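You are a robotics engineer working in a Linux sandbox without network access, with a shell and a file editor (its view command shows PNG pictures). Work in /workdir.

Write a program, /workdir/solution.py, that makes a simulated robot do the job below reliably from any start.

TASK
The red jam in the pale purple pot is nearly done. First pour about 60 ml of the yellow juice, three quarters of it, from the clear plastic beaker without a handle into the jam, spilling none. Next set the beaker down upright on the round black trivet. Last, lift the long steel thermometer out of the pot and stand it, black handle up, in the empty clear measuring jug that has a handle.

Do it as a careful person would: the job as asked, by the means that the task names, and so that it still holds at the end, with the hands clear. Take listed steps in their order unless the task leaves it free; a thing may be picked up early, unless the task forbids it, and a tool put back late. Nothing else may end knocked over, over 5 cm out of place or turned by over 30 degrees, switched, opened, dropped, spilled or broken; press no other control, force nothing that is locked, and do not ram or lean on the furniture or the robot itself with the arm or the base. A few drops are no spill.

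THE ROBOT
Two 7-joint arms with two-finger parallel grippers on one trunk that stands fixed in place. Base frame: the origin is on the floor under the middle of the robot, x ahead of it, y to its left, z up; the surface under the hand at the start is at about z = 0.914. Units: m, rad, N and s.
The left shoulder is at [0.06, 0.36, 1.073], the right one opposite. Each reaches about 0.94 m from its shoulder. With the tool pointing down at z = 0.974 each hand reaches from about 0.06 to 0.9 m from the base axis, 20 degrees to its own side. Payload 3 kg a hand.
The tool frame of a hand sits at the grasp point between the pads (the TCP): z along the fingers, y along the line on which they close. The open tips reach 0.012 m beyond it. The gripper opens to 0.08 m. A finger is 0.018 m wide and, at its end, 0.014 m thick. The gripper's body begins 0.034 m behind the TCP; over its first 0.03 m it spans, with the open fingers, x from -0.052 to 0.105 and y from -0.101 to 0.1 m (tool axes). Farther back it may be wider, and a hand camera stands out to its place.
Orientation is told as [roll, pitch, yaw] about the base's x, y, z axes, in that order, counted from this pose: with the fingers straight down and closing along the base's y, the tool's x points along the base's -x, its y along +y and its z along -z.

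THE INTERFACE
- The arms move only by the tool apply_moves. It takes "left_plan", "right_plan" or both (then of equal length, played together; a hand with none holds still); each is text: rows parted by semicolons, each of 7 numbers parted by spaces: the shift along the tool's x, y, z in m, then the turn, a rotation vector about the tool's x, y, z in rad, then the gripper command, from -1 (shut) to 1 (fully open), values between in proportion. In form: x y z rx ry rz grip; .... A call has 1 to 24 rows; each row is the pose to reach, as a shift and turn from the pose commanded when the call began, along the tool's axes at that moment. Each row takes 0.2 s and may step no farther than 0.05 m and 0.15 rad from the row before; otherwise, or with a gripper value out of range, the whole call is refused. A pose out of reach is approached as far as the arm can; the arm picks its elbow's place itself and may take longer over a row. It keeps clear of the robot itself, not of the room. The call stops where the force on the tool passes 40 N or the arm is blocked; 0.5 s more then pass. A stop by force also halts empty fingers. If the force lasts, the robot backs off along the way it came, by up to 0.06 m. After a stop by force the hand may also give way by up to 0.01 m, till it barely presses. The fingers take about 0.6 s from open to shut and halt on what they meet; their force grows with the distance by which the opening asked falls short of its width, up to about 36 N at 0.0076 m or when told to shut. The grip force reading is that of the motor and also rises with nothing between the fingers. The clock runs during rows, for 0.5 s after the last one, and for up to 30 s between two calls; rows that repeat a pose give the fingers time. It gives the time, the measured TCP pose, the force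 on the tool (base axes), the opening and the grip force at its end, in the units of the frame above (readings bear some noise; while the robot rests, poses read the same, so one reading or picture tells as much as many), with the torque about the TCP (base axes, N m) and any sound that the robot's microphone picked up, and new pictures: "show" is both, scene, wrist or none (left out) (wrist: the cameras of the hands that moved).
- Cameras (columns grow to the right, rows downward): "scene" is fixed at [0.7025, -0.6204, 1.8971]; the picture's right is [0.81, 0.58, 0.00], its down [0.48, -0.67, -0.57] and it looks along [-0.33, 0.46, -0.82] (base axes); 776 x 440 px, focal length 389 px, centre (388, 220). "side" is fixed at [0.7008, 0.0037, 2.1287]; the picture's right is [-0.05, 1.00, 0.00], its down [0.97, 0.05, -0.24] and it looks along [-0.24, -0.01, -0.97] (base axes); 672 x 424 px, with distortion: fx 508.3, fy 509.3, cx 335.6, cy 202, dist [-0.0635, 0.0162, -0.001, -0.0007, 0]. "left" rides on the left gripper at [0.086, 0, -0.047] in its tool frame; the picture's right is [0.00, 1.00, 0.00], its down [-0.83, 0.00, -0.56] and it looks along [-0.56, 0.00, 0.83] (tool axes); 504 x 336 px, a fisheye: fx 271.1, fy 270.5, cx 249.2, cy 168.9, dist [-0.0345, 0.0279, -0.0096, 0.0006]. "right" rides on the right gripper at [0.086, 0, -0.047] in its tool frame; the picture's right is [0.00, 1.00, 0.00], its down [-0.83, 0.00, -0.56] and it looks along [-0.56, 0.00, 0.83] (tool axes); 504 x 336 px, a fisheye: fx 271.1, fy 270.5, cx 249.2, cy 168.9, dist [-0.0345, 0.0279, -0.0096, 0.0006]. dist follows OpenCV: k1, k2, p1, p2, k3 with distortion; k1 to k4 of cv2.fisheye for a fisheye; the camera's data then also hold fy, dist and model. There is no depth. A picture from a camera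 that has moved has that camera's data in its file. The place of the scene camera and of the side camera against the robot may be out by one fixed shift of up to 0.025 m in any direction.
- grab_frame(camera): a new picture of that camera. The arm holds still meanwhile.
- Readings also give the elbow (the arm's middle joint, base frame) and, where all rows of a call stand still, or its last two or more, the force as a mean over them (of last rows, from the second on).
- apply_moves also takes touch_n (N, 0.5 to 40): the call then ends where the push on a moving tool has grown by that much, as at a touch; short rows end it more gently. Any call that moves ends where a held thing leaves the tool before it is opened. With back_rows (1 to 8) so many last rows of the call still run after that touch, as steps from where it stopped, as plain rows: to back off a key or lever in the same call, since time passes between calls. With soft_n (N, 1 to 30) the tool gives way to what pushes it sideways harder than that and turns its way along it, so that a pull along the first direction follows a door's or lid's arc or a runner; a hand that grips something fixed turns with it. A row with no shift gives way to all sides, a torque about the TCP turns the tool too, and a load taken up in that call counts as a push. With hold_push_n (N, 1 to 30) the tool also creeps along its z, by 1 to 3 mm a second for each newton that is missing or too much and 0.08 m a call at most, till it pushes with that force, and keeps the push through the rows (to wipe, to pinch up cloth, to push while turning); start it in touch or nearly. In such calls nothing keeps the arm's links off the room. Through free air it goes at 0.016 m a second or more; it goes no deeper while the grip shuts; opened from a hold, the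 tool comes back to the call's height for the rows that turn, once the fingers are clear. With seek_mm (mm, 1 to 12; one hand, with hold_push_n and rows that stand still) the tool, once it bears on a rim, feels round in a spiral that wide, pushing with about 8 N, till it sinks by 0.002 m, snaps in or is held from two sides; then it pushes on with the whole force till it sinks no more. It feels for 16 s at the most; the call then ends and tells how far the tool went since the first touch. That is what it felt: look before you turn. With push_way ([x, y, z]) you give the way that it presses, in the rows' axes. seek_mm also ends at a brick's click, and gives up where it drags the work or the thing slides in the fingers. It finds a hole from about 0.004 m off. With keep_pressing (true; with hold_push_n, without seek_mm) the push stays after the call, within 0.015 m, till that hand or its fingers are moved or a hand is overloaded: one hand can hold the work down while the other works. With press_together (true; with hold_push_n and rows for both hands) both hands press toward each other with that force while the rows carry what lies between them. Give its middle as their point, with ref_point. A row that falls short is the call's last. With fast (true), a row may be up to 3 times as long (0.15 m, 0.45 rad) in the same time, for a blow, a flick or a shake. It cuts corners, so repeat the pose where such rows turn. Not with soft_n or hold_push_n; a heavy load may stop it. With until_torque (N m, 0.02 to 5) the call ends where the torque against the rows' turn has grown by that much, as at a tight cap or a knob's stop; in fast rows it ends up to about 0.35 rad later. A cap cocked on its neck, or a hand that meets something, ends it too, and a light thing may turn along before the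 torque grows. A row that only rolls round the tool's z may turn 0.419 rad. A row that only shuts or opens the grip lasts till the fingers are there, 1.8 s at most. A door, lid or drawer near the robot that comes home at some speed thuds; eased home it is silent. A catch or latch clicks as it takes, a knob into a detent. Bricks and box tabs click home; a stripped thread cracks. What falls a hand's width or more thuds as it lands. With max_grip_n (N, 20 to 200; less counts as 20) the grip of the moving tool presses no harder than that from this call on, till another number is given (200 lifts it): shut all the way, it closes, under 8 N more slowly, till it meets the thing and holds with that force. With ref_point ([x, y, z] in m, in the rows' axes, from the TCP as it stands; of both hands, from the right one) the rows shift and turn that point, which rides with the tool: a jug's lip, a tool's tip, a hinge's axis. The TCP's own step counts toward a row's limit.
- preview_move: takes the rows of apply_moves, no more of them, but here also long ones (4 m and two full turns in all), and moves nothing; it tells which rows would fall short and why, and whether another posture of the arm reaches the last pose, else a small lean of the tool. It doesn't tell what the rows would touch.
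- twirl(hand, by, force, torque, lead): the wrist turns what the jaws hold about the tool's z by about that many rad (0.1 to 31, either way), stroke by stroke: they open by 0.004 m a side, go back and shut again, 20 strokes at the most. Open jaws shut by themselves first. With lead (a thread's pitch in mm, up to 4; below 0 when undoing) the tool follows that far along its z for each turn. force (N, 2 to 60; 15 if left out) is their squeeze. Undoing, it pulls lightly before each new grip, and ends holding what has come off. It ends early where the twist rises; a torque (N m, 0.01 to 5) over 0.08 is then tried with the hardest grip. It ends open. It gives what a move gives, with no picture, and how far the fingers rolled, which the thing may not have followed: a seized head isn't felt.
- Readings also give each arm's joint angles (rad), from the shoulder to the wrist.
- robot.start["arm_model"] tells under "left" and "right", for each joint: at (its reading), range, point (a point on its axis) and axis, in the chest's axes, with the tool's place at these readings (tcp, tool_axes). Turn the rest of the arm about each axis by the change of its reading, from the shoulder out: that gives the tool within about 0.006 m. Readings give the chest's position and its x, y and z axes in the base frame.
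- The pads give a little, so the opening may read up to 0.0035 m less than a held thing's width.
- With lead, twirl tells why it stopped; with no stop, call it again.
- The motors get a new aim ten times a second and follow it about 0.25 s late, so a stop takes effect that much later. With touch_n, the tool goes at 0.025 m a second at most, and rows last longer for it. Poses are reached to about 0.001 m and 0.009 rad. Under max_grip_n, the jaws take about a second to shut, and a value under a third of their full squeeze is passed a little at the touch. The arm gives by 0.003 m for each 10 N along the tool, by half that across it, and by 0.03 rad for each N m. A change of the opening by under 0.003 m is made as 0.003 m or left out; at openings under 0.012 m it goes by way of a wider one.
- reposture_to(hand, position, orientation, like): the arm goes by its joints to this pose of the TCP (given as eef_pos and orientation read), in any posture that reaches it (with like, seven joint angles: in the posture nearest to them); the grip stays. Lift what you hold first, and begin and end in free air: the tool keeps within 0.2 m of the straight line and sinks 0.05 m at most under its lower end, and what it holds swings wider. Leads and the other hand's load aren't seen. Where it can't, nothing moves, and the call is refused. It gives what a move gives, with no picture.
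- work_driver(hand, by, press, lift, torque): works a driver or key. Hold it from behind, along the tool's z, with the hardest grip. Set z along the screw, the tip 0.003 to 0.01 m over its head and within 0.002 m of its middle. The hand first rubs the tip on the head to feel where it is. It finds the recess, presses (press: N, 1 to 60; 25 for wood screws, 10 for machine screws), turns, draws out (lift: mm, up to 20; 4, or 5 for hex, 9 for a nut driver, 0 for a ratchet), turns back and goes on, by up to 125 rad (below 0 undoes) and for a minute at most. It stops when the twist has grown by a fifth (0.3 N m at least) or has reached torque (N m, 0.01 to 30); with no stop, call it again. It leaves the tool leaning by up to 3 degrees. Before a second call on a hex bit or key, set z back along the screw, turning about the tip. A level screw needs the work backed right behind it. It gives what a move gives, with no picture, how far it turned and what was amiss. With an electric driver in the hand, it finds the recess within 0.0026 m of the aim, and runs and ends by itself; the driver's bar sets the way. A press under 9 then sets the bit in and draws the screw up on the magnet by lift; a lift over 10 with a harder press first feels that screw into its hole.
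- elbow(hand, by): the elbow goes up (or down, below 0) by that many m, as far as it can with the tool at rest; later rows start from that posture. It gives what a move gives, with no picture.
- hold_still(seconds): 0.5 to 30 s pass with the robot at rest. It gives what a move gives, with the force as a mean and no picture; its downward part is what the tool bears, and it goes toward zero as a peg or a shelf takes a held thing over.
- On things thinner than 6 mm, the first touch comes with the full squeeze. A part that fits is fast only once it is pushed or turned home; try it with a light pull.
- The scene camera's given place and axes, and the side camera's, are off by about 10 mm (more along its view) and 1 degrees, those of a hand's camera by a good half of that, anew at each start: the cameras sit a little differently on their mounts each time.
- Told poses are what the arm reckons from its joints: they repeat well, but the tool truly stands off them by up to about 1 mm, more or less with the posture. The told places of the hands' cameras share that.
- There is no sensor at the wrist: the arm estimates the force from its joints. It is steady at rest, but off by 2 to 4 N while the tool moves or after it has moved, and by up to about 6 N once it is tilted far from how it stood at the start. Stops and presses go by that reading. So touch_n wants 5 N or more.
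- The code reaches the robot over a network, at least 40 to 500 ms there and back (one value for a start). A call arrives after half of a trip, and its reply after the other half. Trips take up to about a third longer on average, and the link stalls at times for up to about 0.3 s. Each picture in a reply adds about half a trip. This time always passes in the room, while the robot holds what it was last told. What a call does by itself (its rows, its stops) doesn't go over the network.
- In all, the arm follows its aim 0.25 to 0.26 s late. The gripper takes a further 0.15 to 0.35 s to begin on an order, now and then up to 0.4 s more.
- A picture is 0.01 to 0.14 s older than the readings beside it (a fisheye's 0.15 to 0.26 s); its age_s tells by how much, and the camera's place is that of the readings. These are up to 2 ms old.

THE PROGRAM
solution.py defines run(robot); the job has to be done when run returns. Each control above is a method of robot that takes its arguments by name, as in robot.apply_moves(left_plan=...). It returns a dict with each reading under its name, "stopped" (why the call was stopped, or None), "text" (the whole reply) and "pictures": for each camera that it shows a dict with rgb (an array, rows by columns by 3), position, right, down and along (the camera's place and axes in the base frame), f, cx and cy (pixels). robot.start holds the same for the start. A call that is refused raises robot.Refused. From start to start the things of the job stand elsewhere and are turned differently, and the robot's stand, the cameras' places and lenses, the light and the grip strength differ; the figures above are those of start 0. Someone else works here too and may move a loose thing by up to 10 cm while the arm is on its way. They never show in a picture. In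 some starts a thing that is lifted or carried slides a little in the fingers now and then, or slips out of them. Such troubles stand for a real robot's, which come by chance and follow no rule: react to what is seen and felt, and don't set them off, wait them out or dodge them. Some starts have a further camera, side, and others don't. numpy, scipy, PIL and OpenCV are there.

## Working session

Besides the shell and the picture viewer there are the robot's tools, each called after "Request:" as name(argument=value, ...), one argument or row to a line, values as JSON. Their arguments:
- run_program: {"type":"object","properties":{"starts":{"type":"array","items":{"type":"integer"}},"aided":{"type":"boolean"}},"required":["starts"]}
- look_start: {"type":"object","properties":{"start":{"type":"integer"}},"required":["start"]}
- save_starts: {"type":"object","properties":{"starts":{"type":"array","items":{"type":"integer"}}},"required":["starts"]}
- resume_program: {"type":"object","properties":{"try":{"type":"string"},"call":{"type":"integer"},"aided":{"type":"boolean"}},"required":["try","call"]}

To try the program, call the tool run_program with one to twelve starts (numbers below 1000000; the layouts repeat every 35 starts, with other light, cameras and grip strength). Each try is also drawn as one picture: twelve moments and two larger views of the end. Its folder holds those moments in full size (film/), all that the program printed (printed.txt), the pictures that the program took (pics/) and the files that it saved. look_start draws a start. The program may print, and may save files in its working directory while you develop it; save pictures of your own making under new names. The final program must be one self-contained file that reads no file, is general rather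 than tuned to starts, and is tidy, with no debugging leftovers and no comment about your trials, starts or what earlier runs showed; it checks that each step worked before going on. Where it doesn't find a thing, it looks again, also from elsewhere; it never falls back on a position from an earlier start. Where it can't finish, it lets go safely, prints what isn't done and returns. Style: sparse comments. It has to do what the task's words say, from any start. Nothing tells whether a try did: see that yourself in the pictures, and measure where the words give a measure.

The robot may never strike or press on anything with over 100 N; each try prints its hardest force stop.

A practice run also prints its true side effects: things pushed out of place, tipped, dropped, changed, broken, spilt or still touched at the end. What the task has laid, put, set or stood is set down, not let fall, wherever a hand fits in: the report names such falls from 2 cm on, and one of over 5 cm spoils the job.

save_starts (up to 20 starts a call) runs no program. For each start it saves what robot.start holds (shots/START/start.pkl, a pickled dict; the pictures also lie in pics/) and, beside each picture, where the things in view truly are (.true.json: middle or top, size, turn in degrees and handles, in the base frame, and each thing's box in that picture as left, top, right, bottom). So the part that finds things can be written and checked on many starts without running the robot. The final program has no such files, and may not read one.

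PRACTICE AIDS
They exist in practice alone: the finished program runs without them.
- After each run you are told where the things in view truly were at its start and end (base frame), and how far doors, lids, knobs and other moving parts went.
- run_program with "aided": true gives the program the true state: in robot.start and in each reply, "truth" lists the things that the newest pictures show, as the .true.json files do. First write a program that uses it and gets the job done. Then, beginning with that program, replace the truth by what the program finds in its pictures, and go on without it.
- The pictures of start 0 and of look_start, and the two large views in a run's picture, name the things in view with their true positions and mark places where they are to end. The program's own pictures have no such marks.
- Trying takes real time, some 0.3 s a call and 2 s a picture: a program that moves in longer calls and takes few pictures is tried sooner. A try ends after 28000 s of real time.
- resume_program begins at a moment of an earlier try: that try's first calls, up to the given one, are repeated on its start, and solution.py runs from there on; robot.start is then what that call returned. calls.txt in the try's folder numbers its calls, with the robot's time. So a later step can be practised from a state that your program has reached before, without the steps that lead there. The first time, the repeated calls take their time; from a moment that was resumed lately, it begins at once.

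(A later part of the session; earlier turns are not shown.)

Request:
run_program(
  starts=[156,141,158,159,160,161,162,163,164,165],
  aided=true,
)

```text
start 156: the program ran to its end; ended at 272 s after 131 calls; force stops 0; side effects: none; picture: runs/023_start156/film.png
truly, at the start (base frame, m): measuring beaker middle [0.436, 0.148, 0.965], turned -58.0 degrees; jam pot middle [0.533, -0.194, 0.975], turned -2.0 degrees; trivet top [0.472, 0.382, 0.932], turned 179.0 degrees; jam thermometer middle [0.581, -0.064, 1.08], turned -21.0 degrees; measuring jug top [0.506, -0.538, 0.918], turned 143.0 degrees; thermometer clip middle [0.585, -0.064, 1.024], turned to -7.7 degrees (shut -19.0, open 25.0); dotted spatula middle [0.43, -0.223, 1.015], turned 106.0 degrees; jar lid middle [0.795, 0.13, 0.994], turned -80.0 degrees
truly, at the end (base frame, m): measuring beaker middle [0.472, 0.382, 0.983], turned 74.0 degrees; jam pot middle [0.533, -0.194, 0.975], turned -2.0 degrees; trivet top [0.472, 0.382, 0.932], turned 179.0 degrees; jam thermometer middle [0.508, -0.497, 1.082], turned 180.0 degrees; measuring jug top [0.506, -0.538, 0.918], turned 143.0 degrees; dotted spatula middle [0.43, -0.222, 1.015], turned 107.0 degrees; thermometer clip middle [0.504, -0.51, 1.028], turned to -19.0 degrees (shut -19.0, open 25.0); measuring jug middle [0.494, -0.529, 0.986], turned 143.0 degrees; trivet middle [0.472, 0.382, 0.923], turned 179.0 degrees
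truly, parts that move: thermometer clip turns from -19 (shut) to 25 (open) degrees: -7.7 at the start, -19 to -7.7 on the way, -19 at the end; drawer cabinet top drawer slides from 0 (shut) to 400 (open) mm: 0 at the start, 0 to 0 on the way, 0 at the end; dial turns from 0 (shut) to 355 (open) degrees: 0 at the start, 0 to 0 on the way, 0 at the end; front right burner knob turns from 0 (shut) to 165 (open) degrees: 0 at the start, 0 to 0 on the way, 0 at the end; wide cabinet drawer slides from 0 (shut) to 400 (open) mm: 0 at the start, 0 to 0 on the way, 0 at the end
p0.59(0); b0.34(1); t0.66(1); j0.33(0); p0.64(0); clip 68 2.2; b0.44(1); b0.38(2); b0.24(2); w4.8 t74
; p0.30(1); in25; ml 78.1 0.70 z-1 s0; ml 19.2 0.76 z-1 s1; poured 58.9 t132
; t0.51(0); ml 19.2 0.50 z0 s-1; ml 19.3 0.42 z-1 s0; ml 19.2 0.52 z-1 s0; down True 1; b0.41(1); t0.70(0); j0.69(1); p0.32(2); clip 69 2.7; loop [0.9 0.9]; loop [0.7]; w38.7 t219; j0.32(1); down True 3; leaning [0.7] 8/8 (8); end t 272

start 141: the program ran to its end; ended at 230 s after 125 calls; force stops 0; side effects: spatula was pushed out of place; picture: runs/023_start141/film.png
truly, at the start (base frame, m): measuring beaker middle [0.42, 0.203, 0.965], turned 87.0 degrees; jam pot middle [0.43, -0.078, 0.975], turned -7.0 degrees; trivet top [0.381, 0.389, 0.932], turned 33.0 degrees; jam thermometer middle [0.491, 0.047, 1.08], turned -27.0 degrees; measuring jug top [0.429, -0.484, 0.918], turned -145.0 degrees; thermometer clip middle [0.495, 0.046, 1.024], turned to -7.7 degrees (shut -19.0, open 25.0); dotted spatula middle [0.324, -0.096, 1.015], turned 100.0 degrees; jar lid middle [0.745, 0.13, 0.994], turned -80.0 degrees; trivet middle [0.381, 0.389, 0.923], turned 33.0 degrees; capped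 canning jar middle [0.745, 0.13, 0.956], turned -80.0 degrees; open canning jar middle [0.745, 0.23, 0.956], turned -60.0 degrees
truly, at the end (base frame, m): measuring beaker middle [0.381, 0.388, 0.983], turned -24.0 degrees; jam pot middle [0.43, -0.078, 0.975], turned -7.0 degrees; trivet top [0.381, 0.389, 0.932], turned 33.0 degrees; jam thermometer middle [0.435, -0.441, 1.081], turned -180.0 degrees; measuring jug top [0.429, -0.484, 0.918], turned -144.0 degrees; thermometer clip middle [0.431, -0.456, 1.028], turned to -19.0 degrees (shut -19.0, open 25.0); dotted spatula middle [0.346, -0.088, 1.002], turned 95.0 degrees; trivet middle [0.381, 0.389, 0.923], turned 33.0 degrees; canning pot lid middle [0.603, 0.838, 1.225], turned -76.0 degrees; measuring jug middle [0.417, -0.492, 0.986], turned -144.0 degrees
truly, parts that move: thermometer clip turns from -19 (shut) to 25 (open) degrees: -7.7 at the start, -19 to -7.7 on the way, -19 at the end; drawer cabinet top drawer slides from 0 (shut) to 400 (open) mm: 0 at the start, 0 to 0 on the way, 0 at the end; dial turns from 0 (shut) to 355 (open) degrees: 0 at the start, 0 to 0 on the way, 0 at the end; front right burner knob turns from 0 (shut) to 165 (open) degrees: 0 at the start, 0 to 0 on the way, 0 at the end; wide cabinet drawer slides from 0 (shut) to 400 (open) mm: 0 at the start, 0 to 0 on the way, 0 at the end
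p0.54(1); b0.43(2); t0.65(1); j0.39(1); p0.54(1); clip 63 3.5; b0.40(1); b0.48(1); b0.33(1); w4.5 t65
; p0.29(2); in10; ml 78.0 0.76 z-2 s-1; ml 19.8 0.65 z-3 s0; poured 58.3 t114
; t0.47(2); ml 19.8 0.58 z-2 s0; down True 2; b0.45(3); t0.68(1); j0.73(1); p0.34(1); clip 63 2.3; loop [0.8 0.8]; loop [0.6]; w38.4 t187; j0.27(1); down True 1; leaning [0.5] 12/11 (6); end t 230

start 158: the program ran to its end; ended at 202 s after 127 calls; force stops 0; side effects: none; picture: runs/023_start158/film.png
truly, at the start (base frame, m): measuring beaker middle [0.374, 0.398, 0.965], turned 76.0 degrees; jam pot middle [0.506, -0.008, 0.975], turned 178.0 degrees; trivet top [0.398, 0.604, 0.932], turned -173.0 degrees; jam thermometer middle [0.456, -0.137, 1.08], turned 158.0 degrees; measuring jug top [0.427, -0.551, 0.918], turned -66.0 degrees; thermometer clip middle [0.452, -0.137, 1.024], turned to -7.7 degrees (shut -19.0, open 25.0); jar lid middle [0.745, 0.23, 0.994], turned -80.0 degrees; dotted spatula middle [0.61, 0.019, 1.015], turned -75.0 degrees
truly, at the end (base frame, m): measuring beaker middle [0.399, 0.61, 0.983], turned -22.0 degrees; jam pot middle [0.506, -0.008, 0.975], turned 178.0 degrees; trivet top [0.398, 0.604, 0.932], turned -173.0 degrees; jam thermometer middle [0.427, -0.592, 1.065], turned 6.0 degrees; measuring jug top [0.427, -0.551, 0.918], turned -66.0 degrees; thermometer clip middle [0.427, -0.559, 1.02], turned to -19.0 degrees (shut -19.0, open 25.0); measuring jug middle [0.433, -0.564, 0.986], turned -66.0 degrees; trivet middle [0.398, 0.604, 0.923], turned -173.0 degrees
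truly, parts that move: thermometer clip turns from -19 (shut) to 25 (open) degrees: -7.7 at the start, -19 to -7.7 on the way, -19 at the end; front right burner knob turns from 0 (shut) to 165 (open) degrees: 0 at the start, 0 to 0 on the way, 0 at the end; drawer cabinet top drawer slides from 0 (shut) to 400 (open) mm: 0 at the start, 0 to 0 on the way, 0 at the end; dial turns from 0 (shut) to 355 (open) degrees: 0 at the start, 0 to 0 on the way, 0 at the end; back right burner knob turns from 0 (shut) to 165 (open) degrees: 0 at the start, 0 to 0 on the way, 0 at the end; kitchen scale tare button slides from 0 (shut) to 2 (open) mm: -0 at the start, -0 to -0 on the way, -0 at the end
p0.58(0); b0.35(2); t0.56(2); j0.32(1); p0.60(1); clip -108 3.3; b0.40(0); b0.45(1); b0.32(1); w3.0 t56
; p0.23(2); in10; ml 80.6 0.68 z1 s-1; ml 19.9 0.86 z1 s-1; poured 60.7 t97
; t0.57(2); ml 19.9 0.52 z1 s-2; down True 1; b0.40(2); t0.72(2); j0.74(1); p0.47(1); clip -111 2.5; loop [0.8 0.7]; loop [0.8]; w38.3 t160; j0.47(2); down True 2; leaning [0.8] 30/31 (7); end t 202

start 159: the program ran to its end; ended at 199 s after 125 calls; force stops 0; side effects: none; picture: runs/023_start159/film.png
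truly, at the start (base frame, m): measuring beaker middle [0.366, 0.237, 0.965], turned 16.0 degrees; jam pot middle [0.406, -0.029, 0.975], turned -18.0 degrees; trivet top [0.374, 0.483, 0.932], turned 104.0 degrees; jam thermometer middle [0.488, 0.083, 1.08], turned -37.0 degrees; measuring jug top [0.346, -0.591, 0.918], turned -125.0 degrees; skimmer middle [0.942, -0.18, 1.257], turned -175.0 degrees; thermometer clip middle [0.491, 0.081, 1.024], turned to -7.7 degrees (shut -19.0, open 25.0); slotted spoon middle [0.942, -0.28, 1.267], turned 173.0 degrees; strawberry middle [0.56, -0.27, 0.929], turned -90.0 degrees; strawberry middle [0.64, -0.286, 0.927], turned 46.0 degrees; strawberry middle [0.6, -0.32, 0.93], turned -23.0 degrees; sugar bowl middle [0.815, -0.06, 0.952], turned -90.0 degrees; dotted spatula middle [0.299, -0.028, 1.015], turned 90.0 degrees; strawberry middle [0.65, -0.355, 0.93], turned 178.0 degrees; dial middle [0.705, 0.115, 0.962], turned to 0.0 degrees (shut 0.0, open 355.0); steel mixing bowl middle [0.84, -0.28, 0.976], turned -90.0 degrees
truly, at the end (base frame, m): measuring beaker middle [0.373, 0.484, 0.983], turned 47.0 degrees; jam pot middle [0.406, -0.029, 0.975], turned -18.0 degrees; trivet top [0.374, 0.483, 0.932], turned 104.0 degrees; jam thermometer middle [0.356, -0.553, 1.082], turned 165.0 degrees; measuring jug top [0.346, -0.591, 0.918], turned -125.0 degrees; thermometer clip middle [0.348, -0.564, 1.028], turned to -19.0 degrees (shut -19.0, open 25.0); trivet middle [0.374, 0.483, 0.923], turned 104.0 degrees; measuring jug middle [0.338, -0.603, 0.986], turned -125.0 degrees; strawberry middle [0.55, -0.365, 0.929], turned 111.0 degrees
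truly, parts that move: thermometer clip turns from -19 (shut) to 25 (open) degrees: -7.7 at the start, -19 to -7.6 on the way, -19 at the end; dial turns from 0 (shut) to 355 (open) degrees: 0 at the start, 0 to 0 on the way, 0 at the end; front right burner knob turns from 0 (shut) to 165 (open) degrees: 0 at the start, 0 to 0 on the way, 0 at the end; kitchen scale tare button slides from 0 (shut) to 2 (open) mm: -0 at the start, -0 to -0 on the way, -0 at the end
p0.50(2); b0.41(1); t0.68(3); j0.34(2); p0.51(1); clip 51 3.4; b0.42(2); b0.46(3); b0.25(3); w4.0 t59
; p0.28(1); in10; ml 81.7 0.82 z0 s-1; ml 19.0 0.65 z0 s-2; poured 62.7 t100
; t0.53(4); ml 19.0 0.56 z-1 s-2; down True 2; b0.41(3); t0.72(4); j0.63(2); p0.33(1); clip 53 2.4; loop [0.9 0.9]; loop [0.7]; w38.6 t161; SLID [-1  2  2]; j0.43(2); down True 2; leaning [0.8] 8/8 (9); end t 199

start 160: the program ran to its end; ended at 213 s after 122 calls; force stops 0; side effects: none; picture: runs/023_start160/film.png
truly, at the start (base frame, m): measuring beaker middle [0.524, 0.187, 0.965], turned 3.0 degrees; jam pot middle [0.475, -0.07, 0.975], turned -91.0 degrees; trivet top [0.377, 0.423, 0.932], turned 166.0 degrees; jam thermometer middle [0.606, -0.116, 1.08], turned -110.0 degrees; measuring jug top [0.438, -0.483, 0.918], turned 163.0 degrees; thermometer clip middle [0.605, -0.12, 1.024], turned to -7.7 degrees (shut -19.0, open 25.0); jar lid middle [0.745, 0.18, 0.994], turned -80.0 degrees; open canning jar middle [0.745, 0.28, 0.956], turned -60.0 degrees; dotted spatula middle [0.445, 0.033, 1.015], turned 17.0 degrees; capped canning jar middle [0.745, 0.18, 0.956], turned -80.0 degrees; measuring jug middle [0.424, -0.479, 0.986], turned 163.0 degrees; spoon rest middle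 [0.675, 0.4, 0.928], turned -6.0 degrees
truly, at the end (base frame, m): measuring beaker middle [0.377, 0.422, 0.983], turned -76.0 degrees; jam pot middle [0.475, -0.07, 0.975], turned -91.0 degrees; trivet top [0.377, 0.423, 0.932], turned 166.0 degrees; jam thermometer middle [0.444, -0.443, 1.081], turned 180.0 degrees; thermometer clip middle [0.44, -0.456, 1.028], turned to -19.0 degrees (shut -19.0, open 25.0); trivet middle [0.377, 0.423, 0.923], turned 166.0 degrees; measuring jug middle [0.424, -0.479, 0.986], turned 163.0 degrees; dotted spatula middle [0.445, 0.033, 1.015], turned 18.0 degrees
truly, parts that move: thermometer clip turns from -19 (shut) to 25 (open) degrees: -7.7 at the start, -19 to -7.7 on the way, -19 at the end; dial turns from 0 (shut) to 355 (open) degrees: 0 at the start, 0 to 0 on the way, 0 at the end; drawer cabinet top drawer slides from 0 (shut) to 400 (open) mm: 0 at the start, 0 to 0 on the way, 0 at the end; front right burner knob turns from 0 (shut) to 165 (open) degrees: 0 at the start, 0 to 0 on the way, 0 at the end; wide cabinet drawer slides from 0 (shut) to 400 (open) mm: 0 at the start, 0 to 0 on the way, 0 at the end
p0.51(1); b0.34(1); t0.65(1); j0.41(1); p0.52(1); clip -20 2.3; b0.48(1); b0.35(2); b0.32(2); w2.9 t65
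; p0.27(2); in10; ml 80.1 0.79 z1 s0; ml 21.4 0.74 z0 s0; poured 58.7 t107
; t0.41(1); ml 21.4 0.52 z-1 s0; down True 2; b0.47(3); t0.63(1); j0.70(0); p0.31(1); clip -20 2.6; loop [0.6 0.9]; loop [0.7]; w38.5 t176; j0.48(0); down True 3; leaning [0.7] 8/8 (9); end t 213

start 161: the program ran to its end; ended at 238 s after 122 calls; force stops 0; side effects: none; picture: runs/023_start161/film.png
truly, at the start (base frame, m): measuring beaker middle [0.594, 0.254, 0.965], turned 47.0 degrees; jam pot middle [0.421, -0.055, 0.975], turned -75.0 degrees; trivet top [0.406, 0.283, 0.932], turned 101.0 degrees; jam thermometer middle [0.559, -0.063, 1.08], turned -94.0 degrees; measuring jug top [0.481, -0.521, 0.918], turned 110.0 degrees; thermometer clip middle [0.56, -0.067, 1.024], turned to -7.7 degrees (shut -19.0, open 25.0); strawberry middle [0.61, -0.32, 0.929], turned -90.0 degrees; dotted spatula middle [0.364, 0.035, 1.015], turned 33.0 degrees; strawberry middle [0.65, -0.37, 0.93], turned -23.0 degrees; jar lid middle [0.745, 0.18, 0.994], turned -80.0 degrees; strawberry middle [0.69, -0.336, 0.927], turned 46.0 degrees; trivet middle [0.406, 0.283, 0.923], turned 101.0 degrees; strawberry middle [0.6, -0.415, 0.929], turned 111.0 degrees; strawberry middle [0.7, -0.405, 0.93], turned 178.0 degrees; measuring jug middle [0.476, -0.507, 0.986], turned 110.0 degrees; skimmer middle [0.992, -0.23, 1.257], turned -175.0 degrees
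truly, at the end (base frame, m): measuring beaker middle [0.405, 0.284, 0.983], turned -56.0 degrees; jam pot middle [0.421, -0.055, 0.975], turned -75.0 degrees; trivet top [0.406, 0.283, 0.932], turned 101.0 degrees; jam thermometer middle [0.481, -0.481, 1.082], turned -179.0 degrees; measuring jug top [0.481, -0.521, 0.918], turned 110.0 degrees; thermometer clip middle [0.478, -0.494, 1.028], turned to -19.0 degrees (shut -19.0, open 25.0); measuring jug middle [0.476, -0.507, 0.986], turned 110.0 degrees; strawberry middle [0.61, -0.32, 0.929], turned -90.0 degrees
truly, parts that move: thermometer clip turns from -19 (shut) to 25 (open) degrees: -7.7 at the start, -19 to -7.7 on the way, -19 at the end; dial turns from 0 (shut) to 355 (open) degrees: 0 at the start, 0 to 0 on the way, 0 at the end; kitchen scale tare button slides from 0 (shut) to 2 (open) mm: -0 at the start, -0 to -0 on the way, -0 at the end; wide cabinet drawer slides from 0 (shut) to 400 (open) mm: 0 at the start, 0 to 0 on the way, 0 at the end
p0.53(1); b0.33(0); t0.72(0); j0.33(0); p0.54(1); clip -4 2.7; b0.42(2); b0.30(1); b0.20(3); w3.4 t75
; p0.25(1); in10; ml 80.0 0.80 z-1 s-1; ml 18.6 0.80 z-1 s0; poured 61.4 t123
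; t0.52(0); ml 18.6 0.68 z-1 s1; down True 2; b0.52(2); t0.68(1); j0.65(1); p0.33(2); clip -4 2.4; loop [0.7 0.8]; loop [0.6]; w38.2 t197; j0.29(1); down True -1; leaning [0.6] 9/8 (6); end t 237

start 162: the program ran to its end; ended at 210 s after 128 calls; force stops 0; side effects: none; picture: runs/023_start162/film.png
truly, at the start (base frame, m): measuring beaker middle [0.419, 0.215, 0.965], turned 91.0 degrees; jam pot middle [0.499, -0.053, 0.975], turned -173.0 degrees; trivet top [0.392, 0.46, 0.932], turned 64.0 degrees; jam thermometer middle [0.472, -0.189, 1.08], turned 168.0 degrees; measuring jug top [0.386, -0.368, 0.918], turned 111.0 degrees; thermometer clip middle [0.468, -0.189, 1.024], turned to -7.7 degrees (shut -19.0, open 25.0); mug middle [0.87, 0.227, 1.459], turned -150.0 degrees; jar lid middle [0.745, 0.18, 0.994], turned -80.0 degrees; dotted spatula middle [0.597, -0.009, 1.015], turned -65.0 degrees; strawberry middle [0.61, -0.32, 0.929], turned -90.0 degrees; measuring jug middle [0.381, -0.354, 0.986], turned 111.0 degrees; open canning jar middle [0.745, 0.28, 0.956], turned -60.0 degrees; strawberry middle [0.65, -0.37, 0.93], turned -23.0 degrees; strawberry middle [0.69, -0.336, 0.927], turned 46.0 degrees; skimmer middle [0.992, -0.23, 1.257], turned -175.0 degrees; strawberry middle [0.6, -0.415, 0.929], turned 111.0 degrees
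truly, at the end (base frame, m): measuring beaker middle [0.392, 0.46, 0.983], turned 21.0 degrees; jam pot middle [0.499, -0.053, 0.975], turned -173.0 degrees; trivet top [0.392, 0.46, 0.932], turned 64.0 degrees; jam thermometer middle [0.393, -0.326, 1.081], turned 175.0 degrees; measuring jug top [0.386, -0.368, 0.918], turned 111.0 degrees; thermometer clip middle [0.388, -0.34, 1.028], turned to -19.0 degrees (shut -19.0, open 25.0); trivet middle [0.392, 0.46, 0.923], turned 64.0 degrees; dotted spatula middle [0.597, -0.009, 1.015], turned -64.0 degrees; measuring jug middle [0.381, -0.354, 0.986], turned 111.0 degrees
truly, parts that move: thermometer clip turns from -19 (shut) to 25 (open) degrees: -7.7 at the start, -19 to -7.7 on the way, -19 at the end; drawer cabinet top drawer slides from 0 (shut) to 400 (open) mm: 0 at the start, 0 to 0 on the way, 0 at the end; dial turns from 0 (shut) to 355 (open) degrees: 0 at the start, 0 to 0 on the way, 0 at the end; front right burner knob turns from 0 (shut) to 165 (open) degrees: 0 at the start, 0 to 0 on the way, 0 at the end; back right burner knob turns from 0 (shut) to 165 (open) degrees: 0 at the start, 0 to 0 on the way, 0 at the end; wide cabinet drawer slides from 0 (shut) to 400 (open) mm: 0 at the start, 0 to 0 on the way, 0 at the end
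p0.56(1); b0.42(2); t0.71(2); j0.40(1); p0.57(1); clip -100 3.8; b0.44(0); b0.45(1); b0.31(1); w4.8 t64
; p0.26(1); in10; ml 78.9 0.85 z-1 s0; REFUSED pour/tip the controller broke the call off; the r; ml 15.2 0.76 z0 s-1; ml 15.3 0.74 z0 s0; ml 15.4 0.77 z0 s0; poured 63.6 t114
; t0.56(2); ml 15.4 0.65 z-2 s-2; down True 2; b0.48(2); t0.73(2); j0.69(1); p0.42(1); clip -101 2.6; loop [0.8 0.7]; loop [0.5]; w38.5 t176; j0.34(2); down True 2; leaning [0.8] 10/10 (8); end t 210

start 163: the program ran to its end; ended at 184 s after 122 calls; force stops 0; side effects: none; picture: runs/023_start163/film.png
truly, at the start (base frame, m): measuring beaker middle [0.283, 0.243, 0.965], turned -3.0 degrees; jam pot middle [0.409, -0.016, 0.975], turned 163.0 degrees; trivet top [0.362, 0.424, 0.932], turned -95.0 degrees; jam thermometer middle [0.328, -0.129, 1.08], turned 143.0 degrees; measuring jug top [0.392, -0.55, 0.918], turned 93.0 degrees; jar lid middle [0.695, 0.23, 0.994], turned -80.0 degrees; thermometer clip middle [0.324, -0.127, 1.024], turned to -7.7 degrees (shut -19.0, open 25.0); dotted spatula middle [0.516, -0.016, 1.015], turned -90.0 degrees; capped canning jar middle [0.695, 0.23, 0.956], turned -80.0 degrees; dial middle [0.705, 0.115, 0.962], turned to 0.0 degrees (shut 0.0, open 355.0); open canning jar middle [0.695, 0.33, 0.956], turned -60.0 degrees; kitchen timer middle [0.705, 0.115, 0.931], turned -100.0 degrees
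truly, at the end (base frame, m): measuring beaker middle [0.362, 0.425, 0.983], turned -41.0 degrees; jam pot middle [0.409, -0.016, 0.975], turned 163.0 degrees; trivet top [0.362, 0.424, 0.932], turned -95.0 degrees; jam thermometer middle [0.396, -0.507, 1.081], turned 179.0 degrees; measuring jug top [0.392, -0.55, 0.918], turned 93.0 degrees; trivet middle [0.362, 0.424, 0.923], turned -95.0 degrees; measuring jug middle [0.391, -0.535, 0.986], turned 93.0 degrees
truly, parts that move: thermometer clip turns from -19 (shut) to 25 (open) degrees: -7.7 at the start, -7.8 to -7.7 on the way, -7.8 at the end; dial turns from 0 (shut) to 355 (open) degrees: 0 at the start, 0 to 0 on the way, 0 at the end; kitchen scale tare button slides from 0 (shut) to 2 (open) mm: -0 at the start, -0 to -0 on the way, -0 at the end
p0.51(0); b0.28(1); t0.66(1); j0.33(1); p0.55(1); clip -126 2.1; b0.42(2); b0.31(0); b0.21(2); w4.5 t56
; p0.18(1); in10; ml 80.0 0.80 z0 s0; ml 18.8 0.67 z0 s0; poured 61.2 t95
; t0.52(1); ml 18.8 0.56 z0 s0; down True 0; b0.49(1); t0.61(1); j0.64(1); p0.44(0); clip -126 2.5; loop [0.9 0.7]; loop [0.5]; w38.2 t151; j0.50(1); down True 1; leaning [0.7] 11/10 (7); end t 184

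start 164: the program ran to its end; ended at 117 s after 64 calls; force stops 0; side effects: beaker is still touched; picture: runs/023_start164/film.png
truly, at the start (base frame, m): measuring beaker middle [0.66, 0.141, 0.965], turned 22.0 degrees; jam pot middle [0.558, -0.111, 0.975], turned 5.0 degrees; trivet top [0.44, 0.318, 0.932], turned -120.0 degrees; jam thermometer middle [0.591, 0.024, 1.08], turned -14.0 degrees; measuring jug top [0.424, -0.398, 0.918], turned -107.0 degrees; thermometer clip middle [0.595, 0.024, 1.024], turned to -7.7 degrees (shut -19.0, open 25.0); jar lid middle [0.795, 0.18, 0.994], turned -80.0 degrees; dotted spatula middle [0.459, -0.151, 1.015], turned 113.0 degrees; capped canning jar middle [0.795, 0.18, 0.956], turned -80.0 degrees; open canning jar middle [0.795, 0.28, 0.956], turned -60.0 degrees; dial middle [0.805, 0.065, 0.962], turned to 0.0 degrees (shut 0.0, open 355.0); trivet middle [0.44, 0.318, 0.923], turned -120.0 degrees; kitchen timer middle [0.805, 0.065, 0.931], turned -100.0 degrees; spoon rest middle [0.725, 0.4, 0.928], turned -6.0 degrees; measuring jug middle [0.42, -0.412, 0.986], turned -107.0 degrees
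truly, at the end (base frame, m): measuring beaker middle [0.521, -0.108, 1.185], turned -146.0 degrees; jam pot middle [0.558, -0.111, 0.975], turned 5.0 degrees; trivet top [0.44, 0.318, 0.932], turned -120.0 degrees; jam thermometer middle [0.591, 0.024, 1.08], turned -15.0 degrees; measuring jug top [0.424, -0.398, 0.918], turned -107.0 degrees; dotted spatula middle [0.459, -0.151, 1.015], turned 113.0 degrees; measuring jug middle [0.42, -0.412, 0.986], turned -107.0 degrees; strawberry middle [0.66, -0.32, 0.929], turned -90.0 degrees; strawberry middle [0.74, -0.336, 0.927], turned 46.0 degrees; strawberry middle [0.7, -0.37, 0.93], turned -23.0 degrees; dial middle [0.805, 0.065, 0.962], turned to 0.0 degrees (shut 0.0, open 355.0); strawberry middle [0.65, -0.415, 0.929], turned 111.0 degrees; kitchen timer middle [0.805, 0.065, 0.931], turned -100.0 degrees; strawberry middle [0.75, -0.405, 0.93], turned 178.0 degrees; jar lid middle [0.795, 0.18, 0.994], turned -80.0 degrees; sugar bowl middle [0.915, -0.11, 0.952], turned -90.0 degrees
truly, parts that move: thermometer clip turns from -19 (shut) to 25 (open) degrees: -7.7 at the start, -7.7 to -7.7 on the way, -7.7 at the end; dial turns from 0 (shut) to 355 (open) degrees: 0 at the start, 0 to 0 on the way, 0 at the end
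p0.58(0); b0.31(2); t0.71(0); j0.38(1); p0.65(0); clip 74 2.6; b0.41(1); b0.37(0); b0.30(0); w3.1 t65
; p0.25(2); in10; ml 79.5 0.76 z0 s-1; EXC pour Refused the controller broke the call off; the robot may have moved; Not done: pouring the juice, setting the beaker on the trivet, standing the thermometer in the jug (the controller broke the call off; the robot may have moved).
EXC choose NoWay the left arm has no free way; What the hand holds couldn't be set down (the left arm has no free way).
end t 116

start 165: the program ran to its end; ended at 247 s after 138 calls; force stops 0; side effects: none; picture: runs/023_start165/film.png
truly, at the start (base frame, m): measuring beaker middle [0.35, 0.24, 0.965], turned -90.0 degrees; jam pot middle [0.451, -0.023, 0.975], turned 94.0 degrees; trivet top [0.335, 0.567, 0.932], turned -95.0 degrees; jam thermometer middle [0.317, 0.011, 1.08], turned 75.0 degrees; measuring jug top [0.403, -0.444, 0.918], turned -106.0 degrees; jar lid middle [0.695, 0.23, 0.994], turned -80.0 degrees; dotted spatula middle [0.49, -0.123, 1.015], turned -158.0 degrees; open canning jar middle [0.695, 0.33, 0.956], turned -60.0 degrees; capped canning jar middle [0.695, 0.23, 0.956], turned -80.0 degrees; thermometer clip middle [0.317, 0.015, 1.024], turned to -7.7 degrees (shut -19.0, open 25.0); dial middle [0.705, 0.115, 0.962], turned to 0.0 degrees (shut 0.0, open 355.0); spoon rest middle [0.625, 0.45, 0.928], turned -6.0 degrees; ladle middle [0.795, 0.39, 0.958], turned -87.0 degrees; kitchen timer middle [0.705, 0.115, 0.931], turned -100.0 degrees; strawberry middle [0.56, -0.27, 0.929], turned -90.0 degrees
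truly, at the end (base frame, m): measuring beaker middle [0.337, 0.568, 0.983], turned 148.0 degrees; jam pot middle [0.451, -0.023, 0.975], turned 94.0 degrees; trivet top [0.335, 0.567, 0.932], turned -95.0 degrees; jam thermometer middle [0.406, -0.395, 1.065], turned -163.0 degrees; measuring jug top [0.403, -0.444, 0.918], turned -106.0 degrees; thermometer clip middle [0.409, -0.428, 1.021], turned to -19.0 degrees (shut -19.0, open 25.0); measuring jug middle [0.399, -0.458, 0.986], turned -106.0 degrees; trivet middle [0.335, 0.567, 0.923], turned -95.0 degrees
truly, parts that move: thermometer clip turns from -19 (shut) to 25 (open) degrees: -7.7 at the start, -19 to -7.7 on the way, -19 at the end; dial turns from 0 (shut) to 355 (open) degrees: 0 at the start, 0 to 0 on the way, 0 at the end; front right burner knob turns from 0 (shut) to 165 (open) degrees: 0 at the start, 0 to 0 on the way, 0 at the end; back right burner knob turns from 0 (shut) to 165 (open) degrees: 0 at the start, 0 to 0 on the way, 0 at the end
p0.53(1); b0.37(1); t0.67(1); j0.40(1); p0.53(1); clip 164 1.7; b0.39(1); b0.47(2); b0.26(1); w4.6 t68
; p0.25(2); in25; ml 79.6 0.74 z-1 s-1; REFUSED pour/tip the controller broke the call off; the r; ml 15.2 0.79 z-2 s0; ml 14.9 0.82 z-2 s0; ml 15.3 0.80 z-2 s0; poured 64.4 t126
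; t0.54(1); ml 15.2 0.47 z0 s-1; ml 15.2 0.50 z0 s-1; ml 15.1 0.53 z2 s-3; down True -0; b0.42(2); t0.63(1); j0.55(1); p0.48(1); clip 163 2.2; loop [0.8 0.7]; loop [0.5]; w38.9 t201; j0.50(1); down True 1; leaning [0.2] 25/31 (42); leaning [0.4] 29/31 (13); end t 247
```

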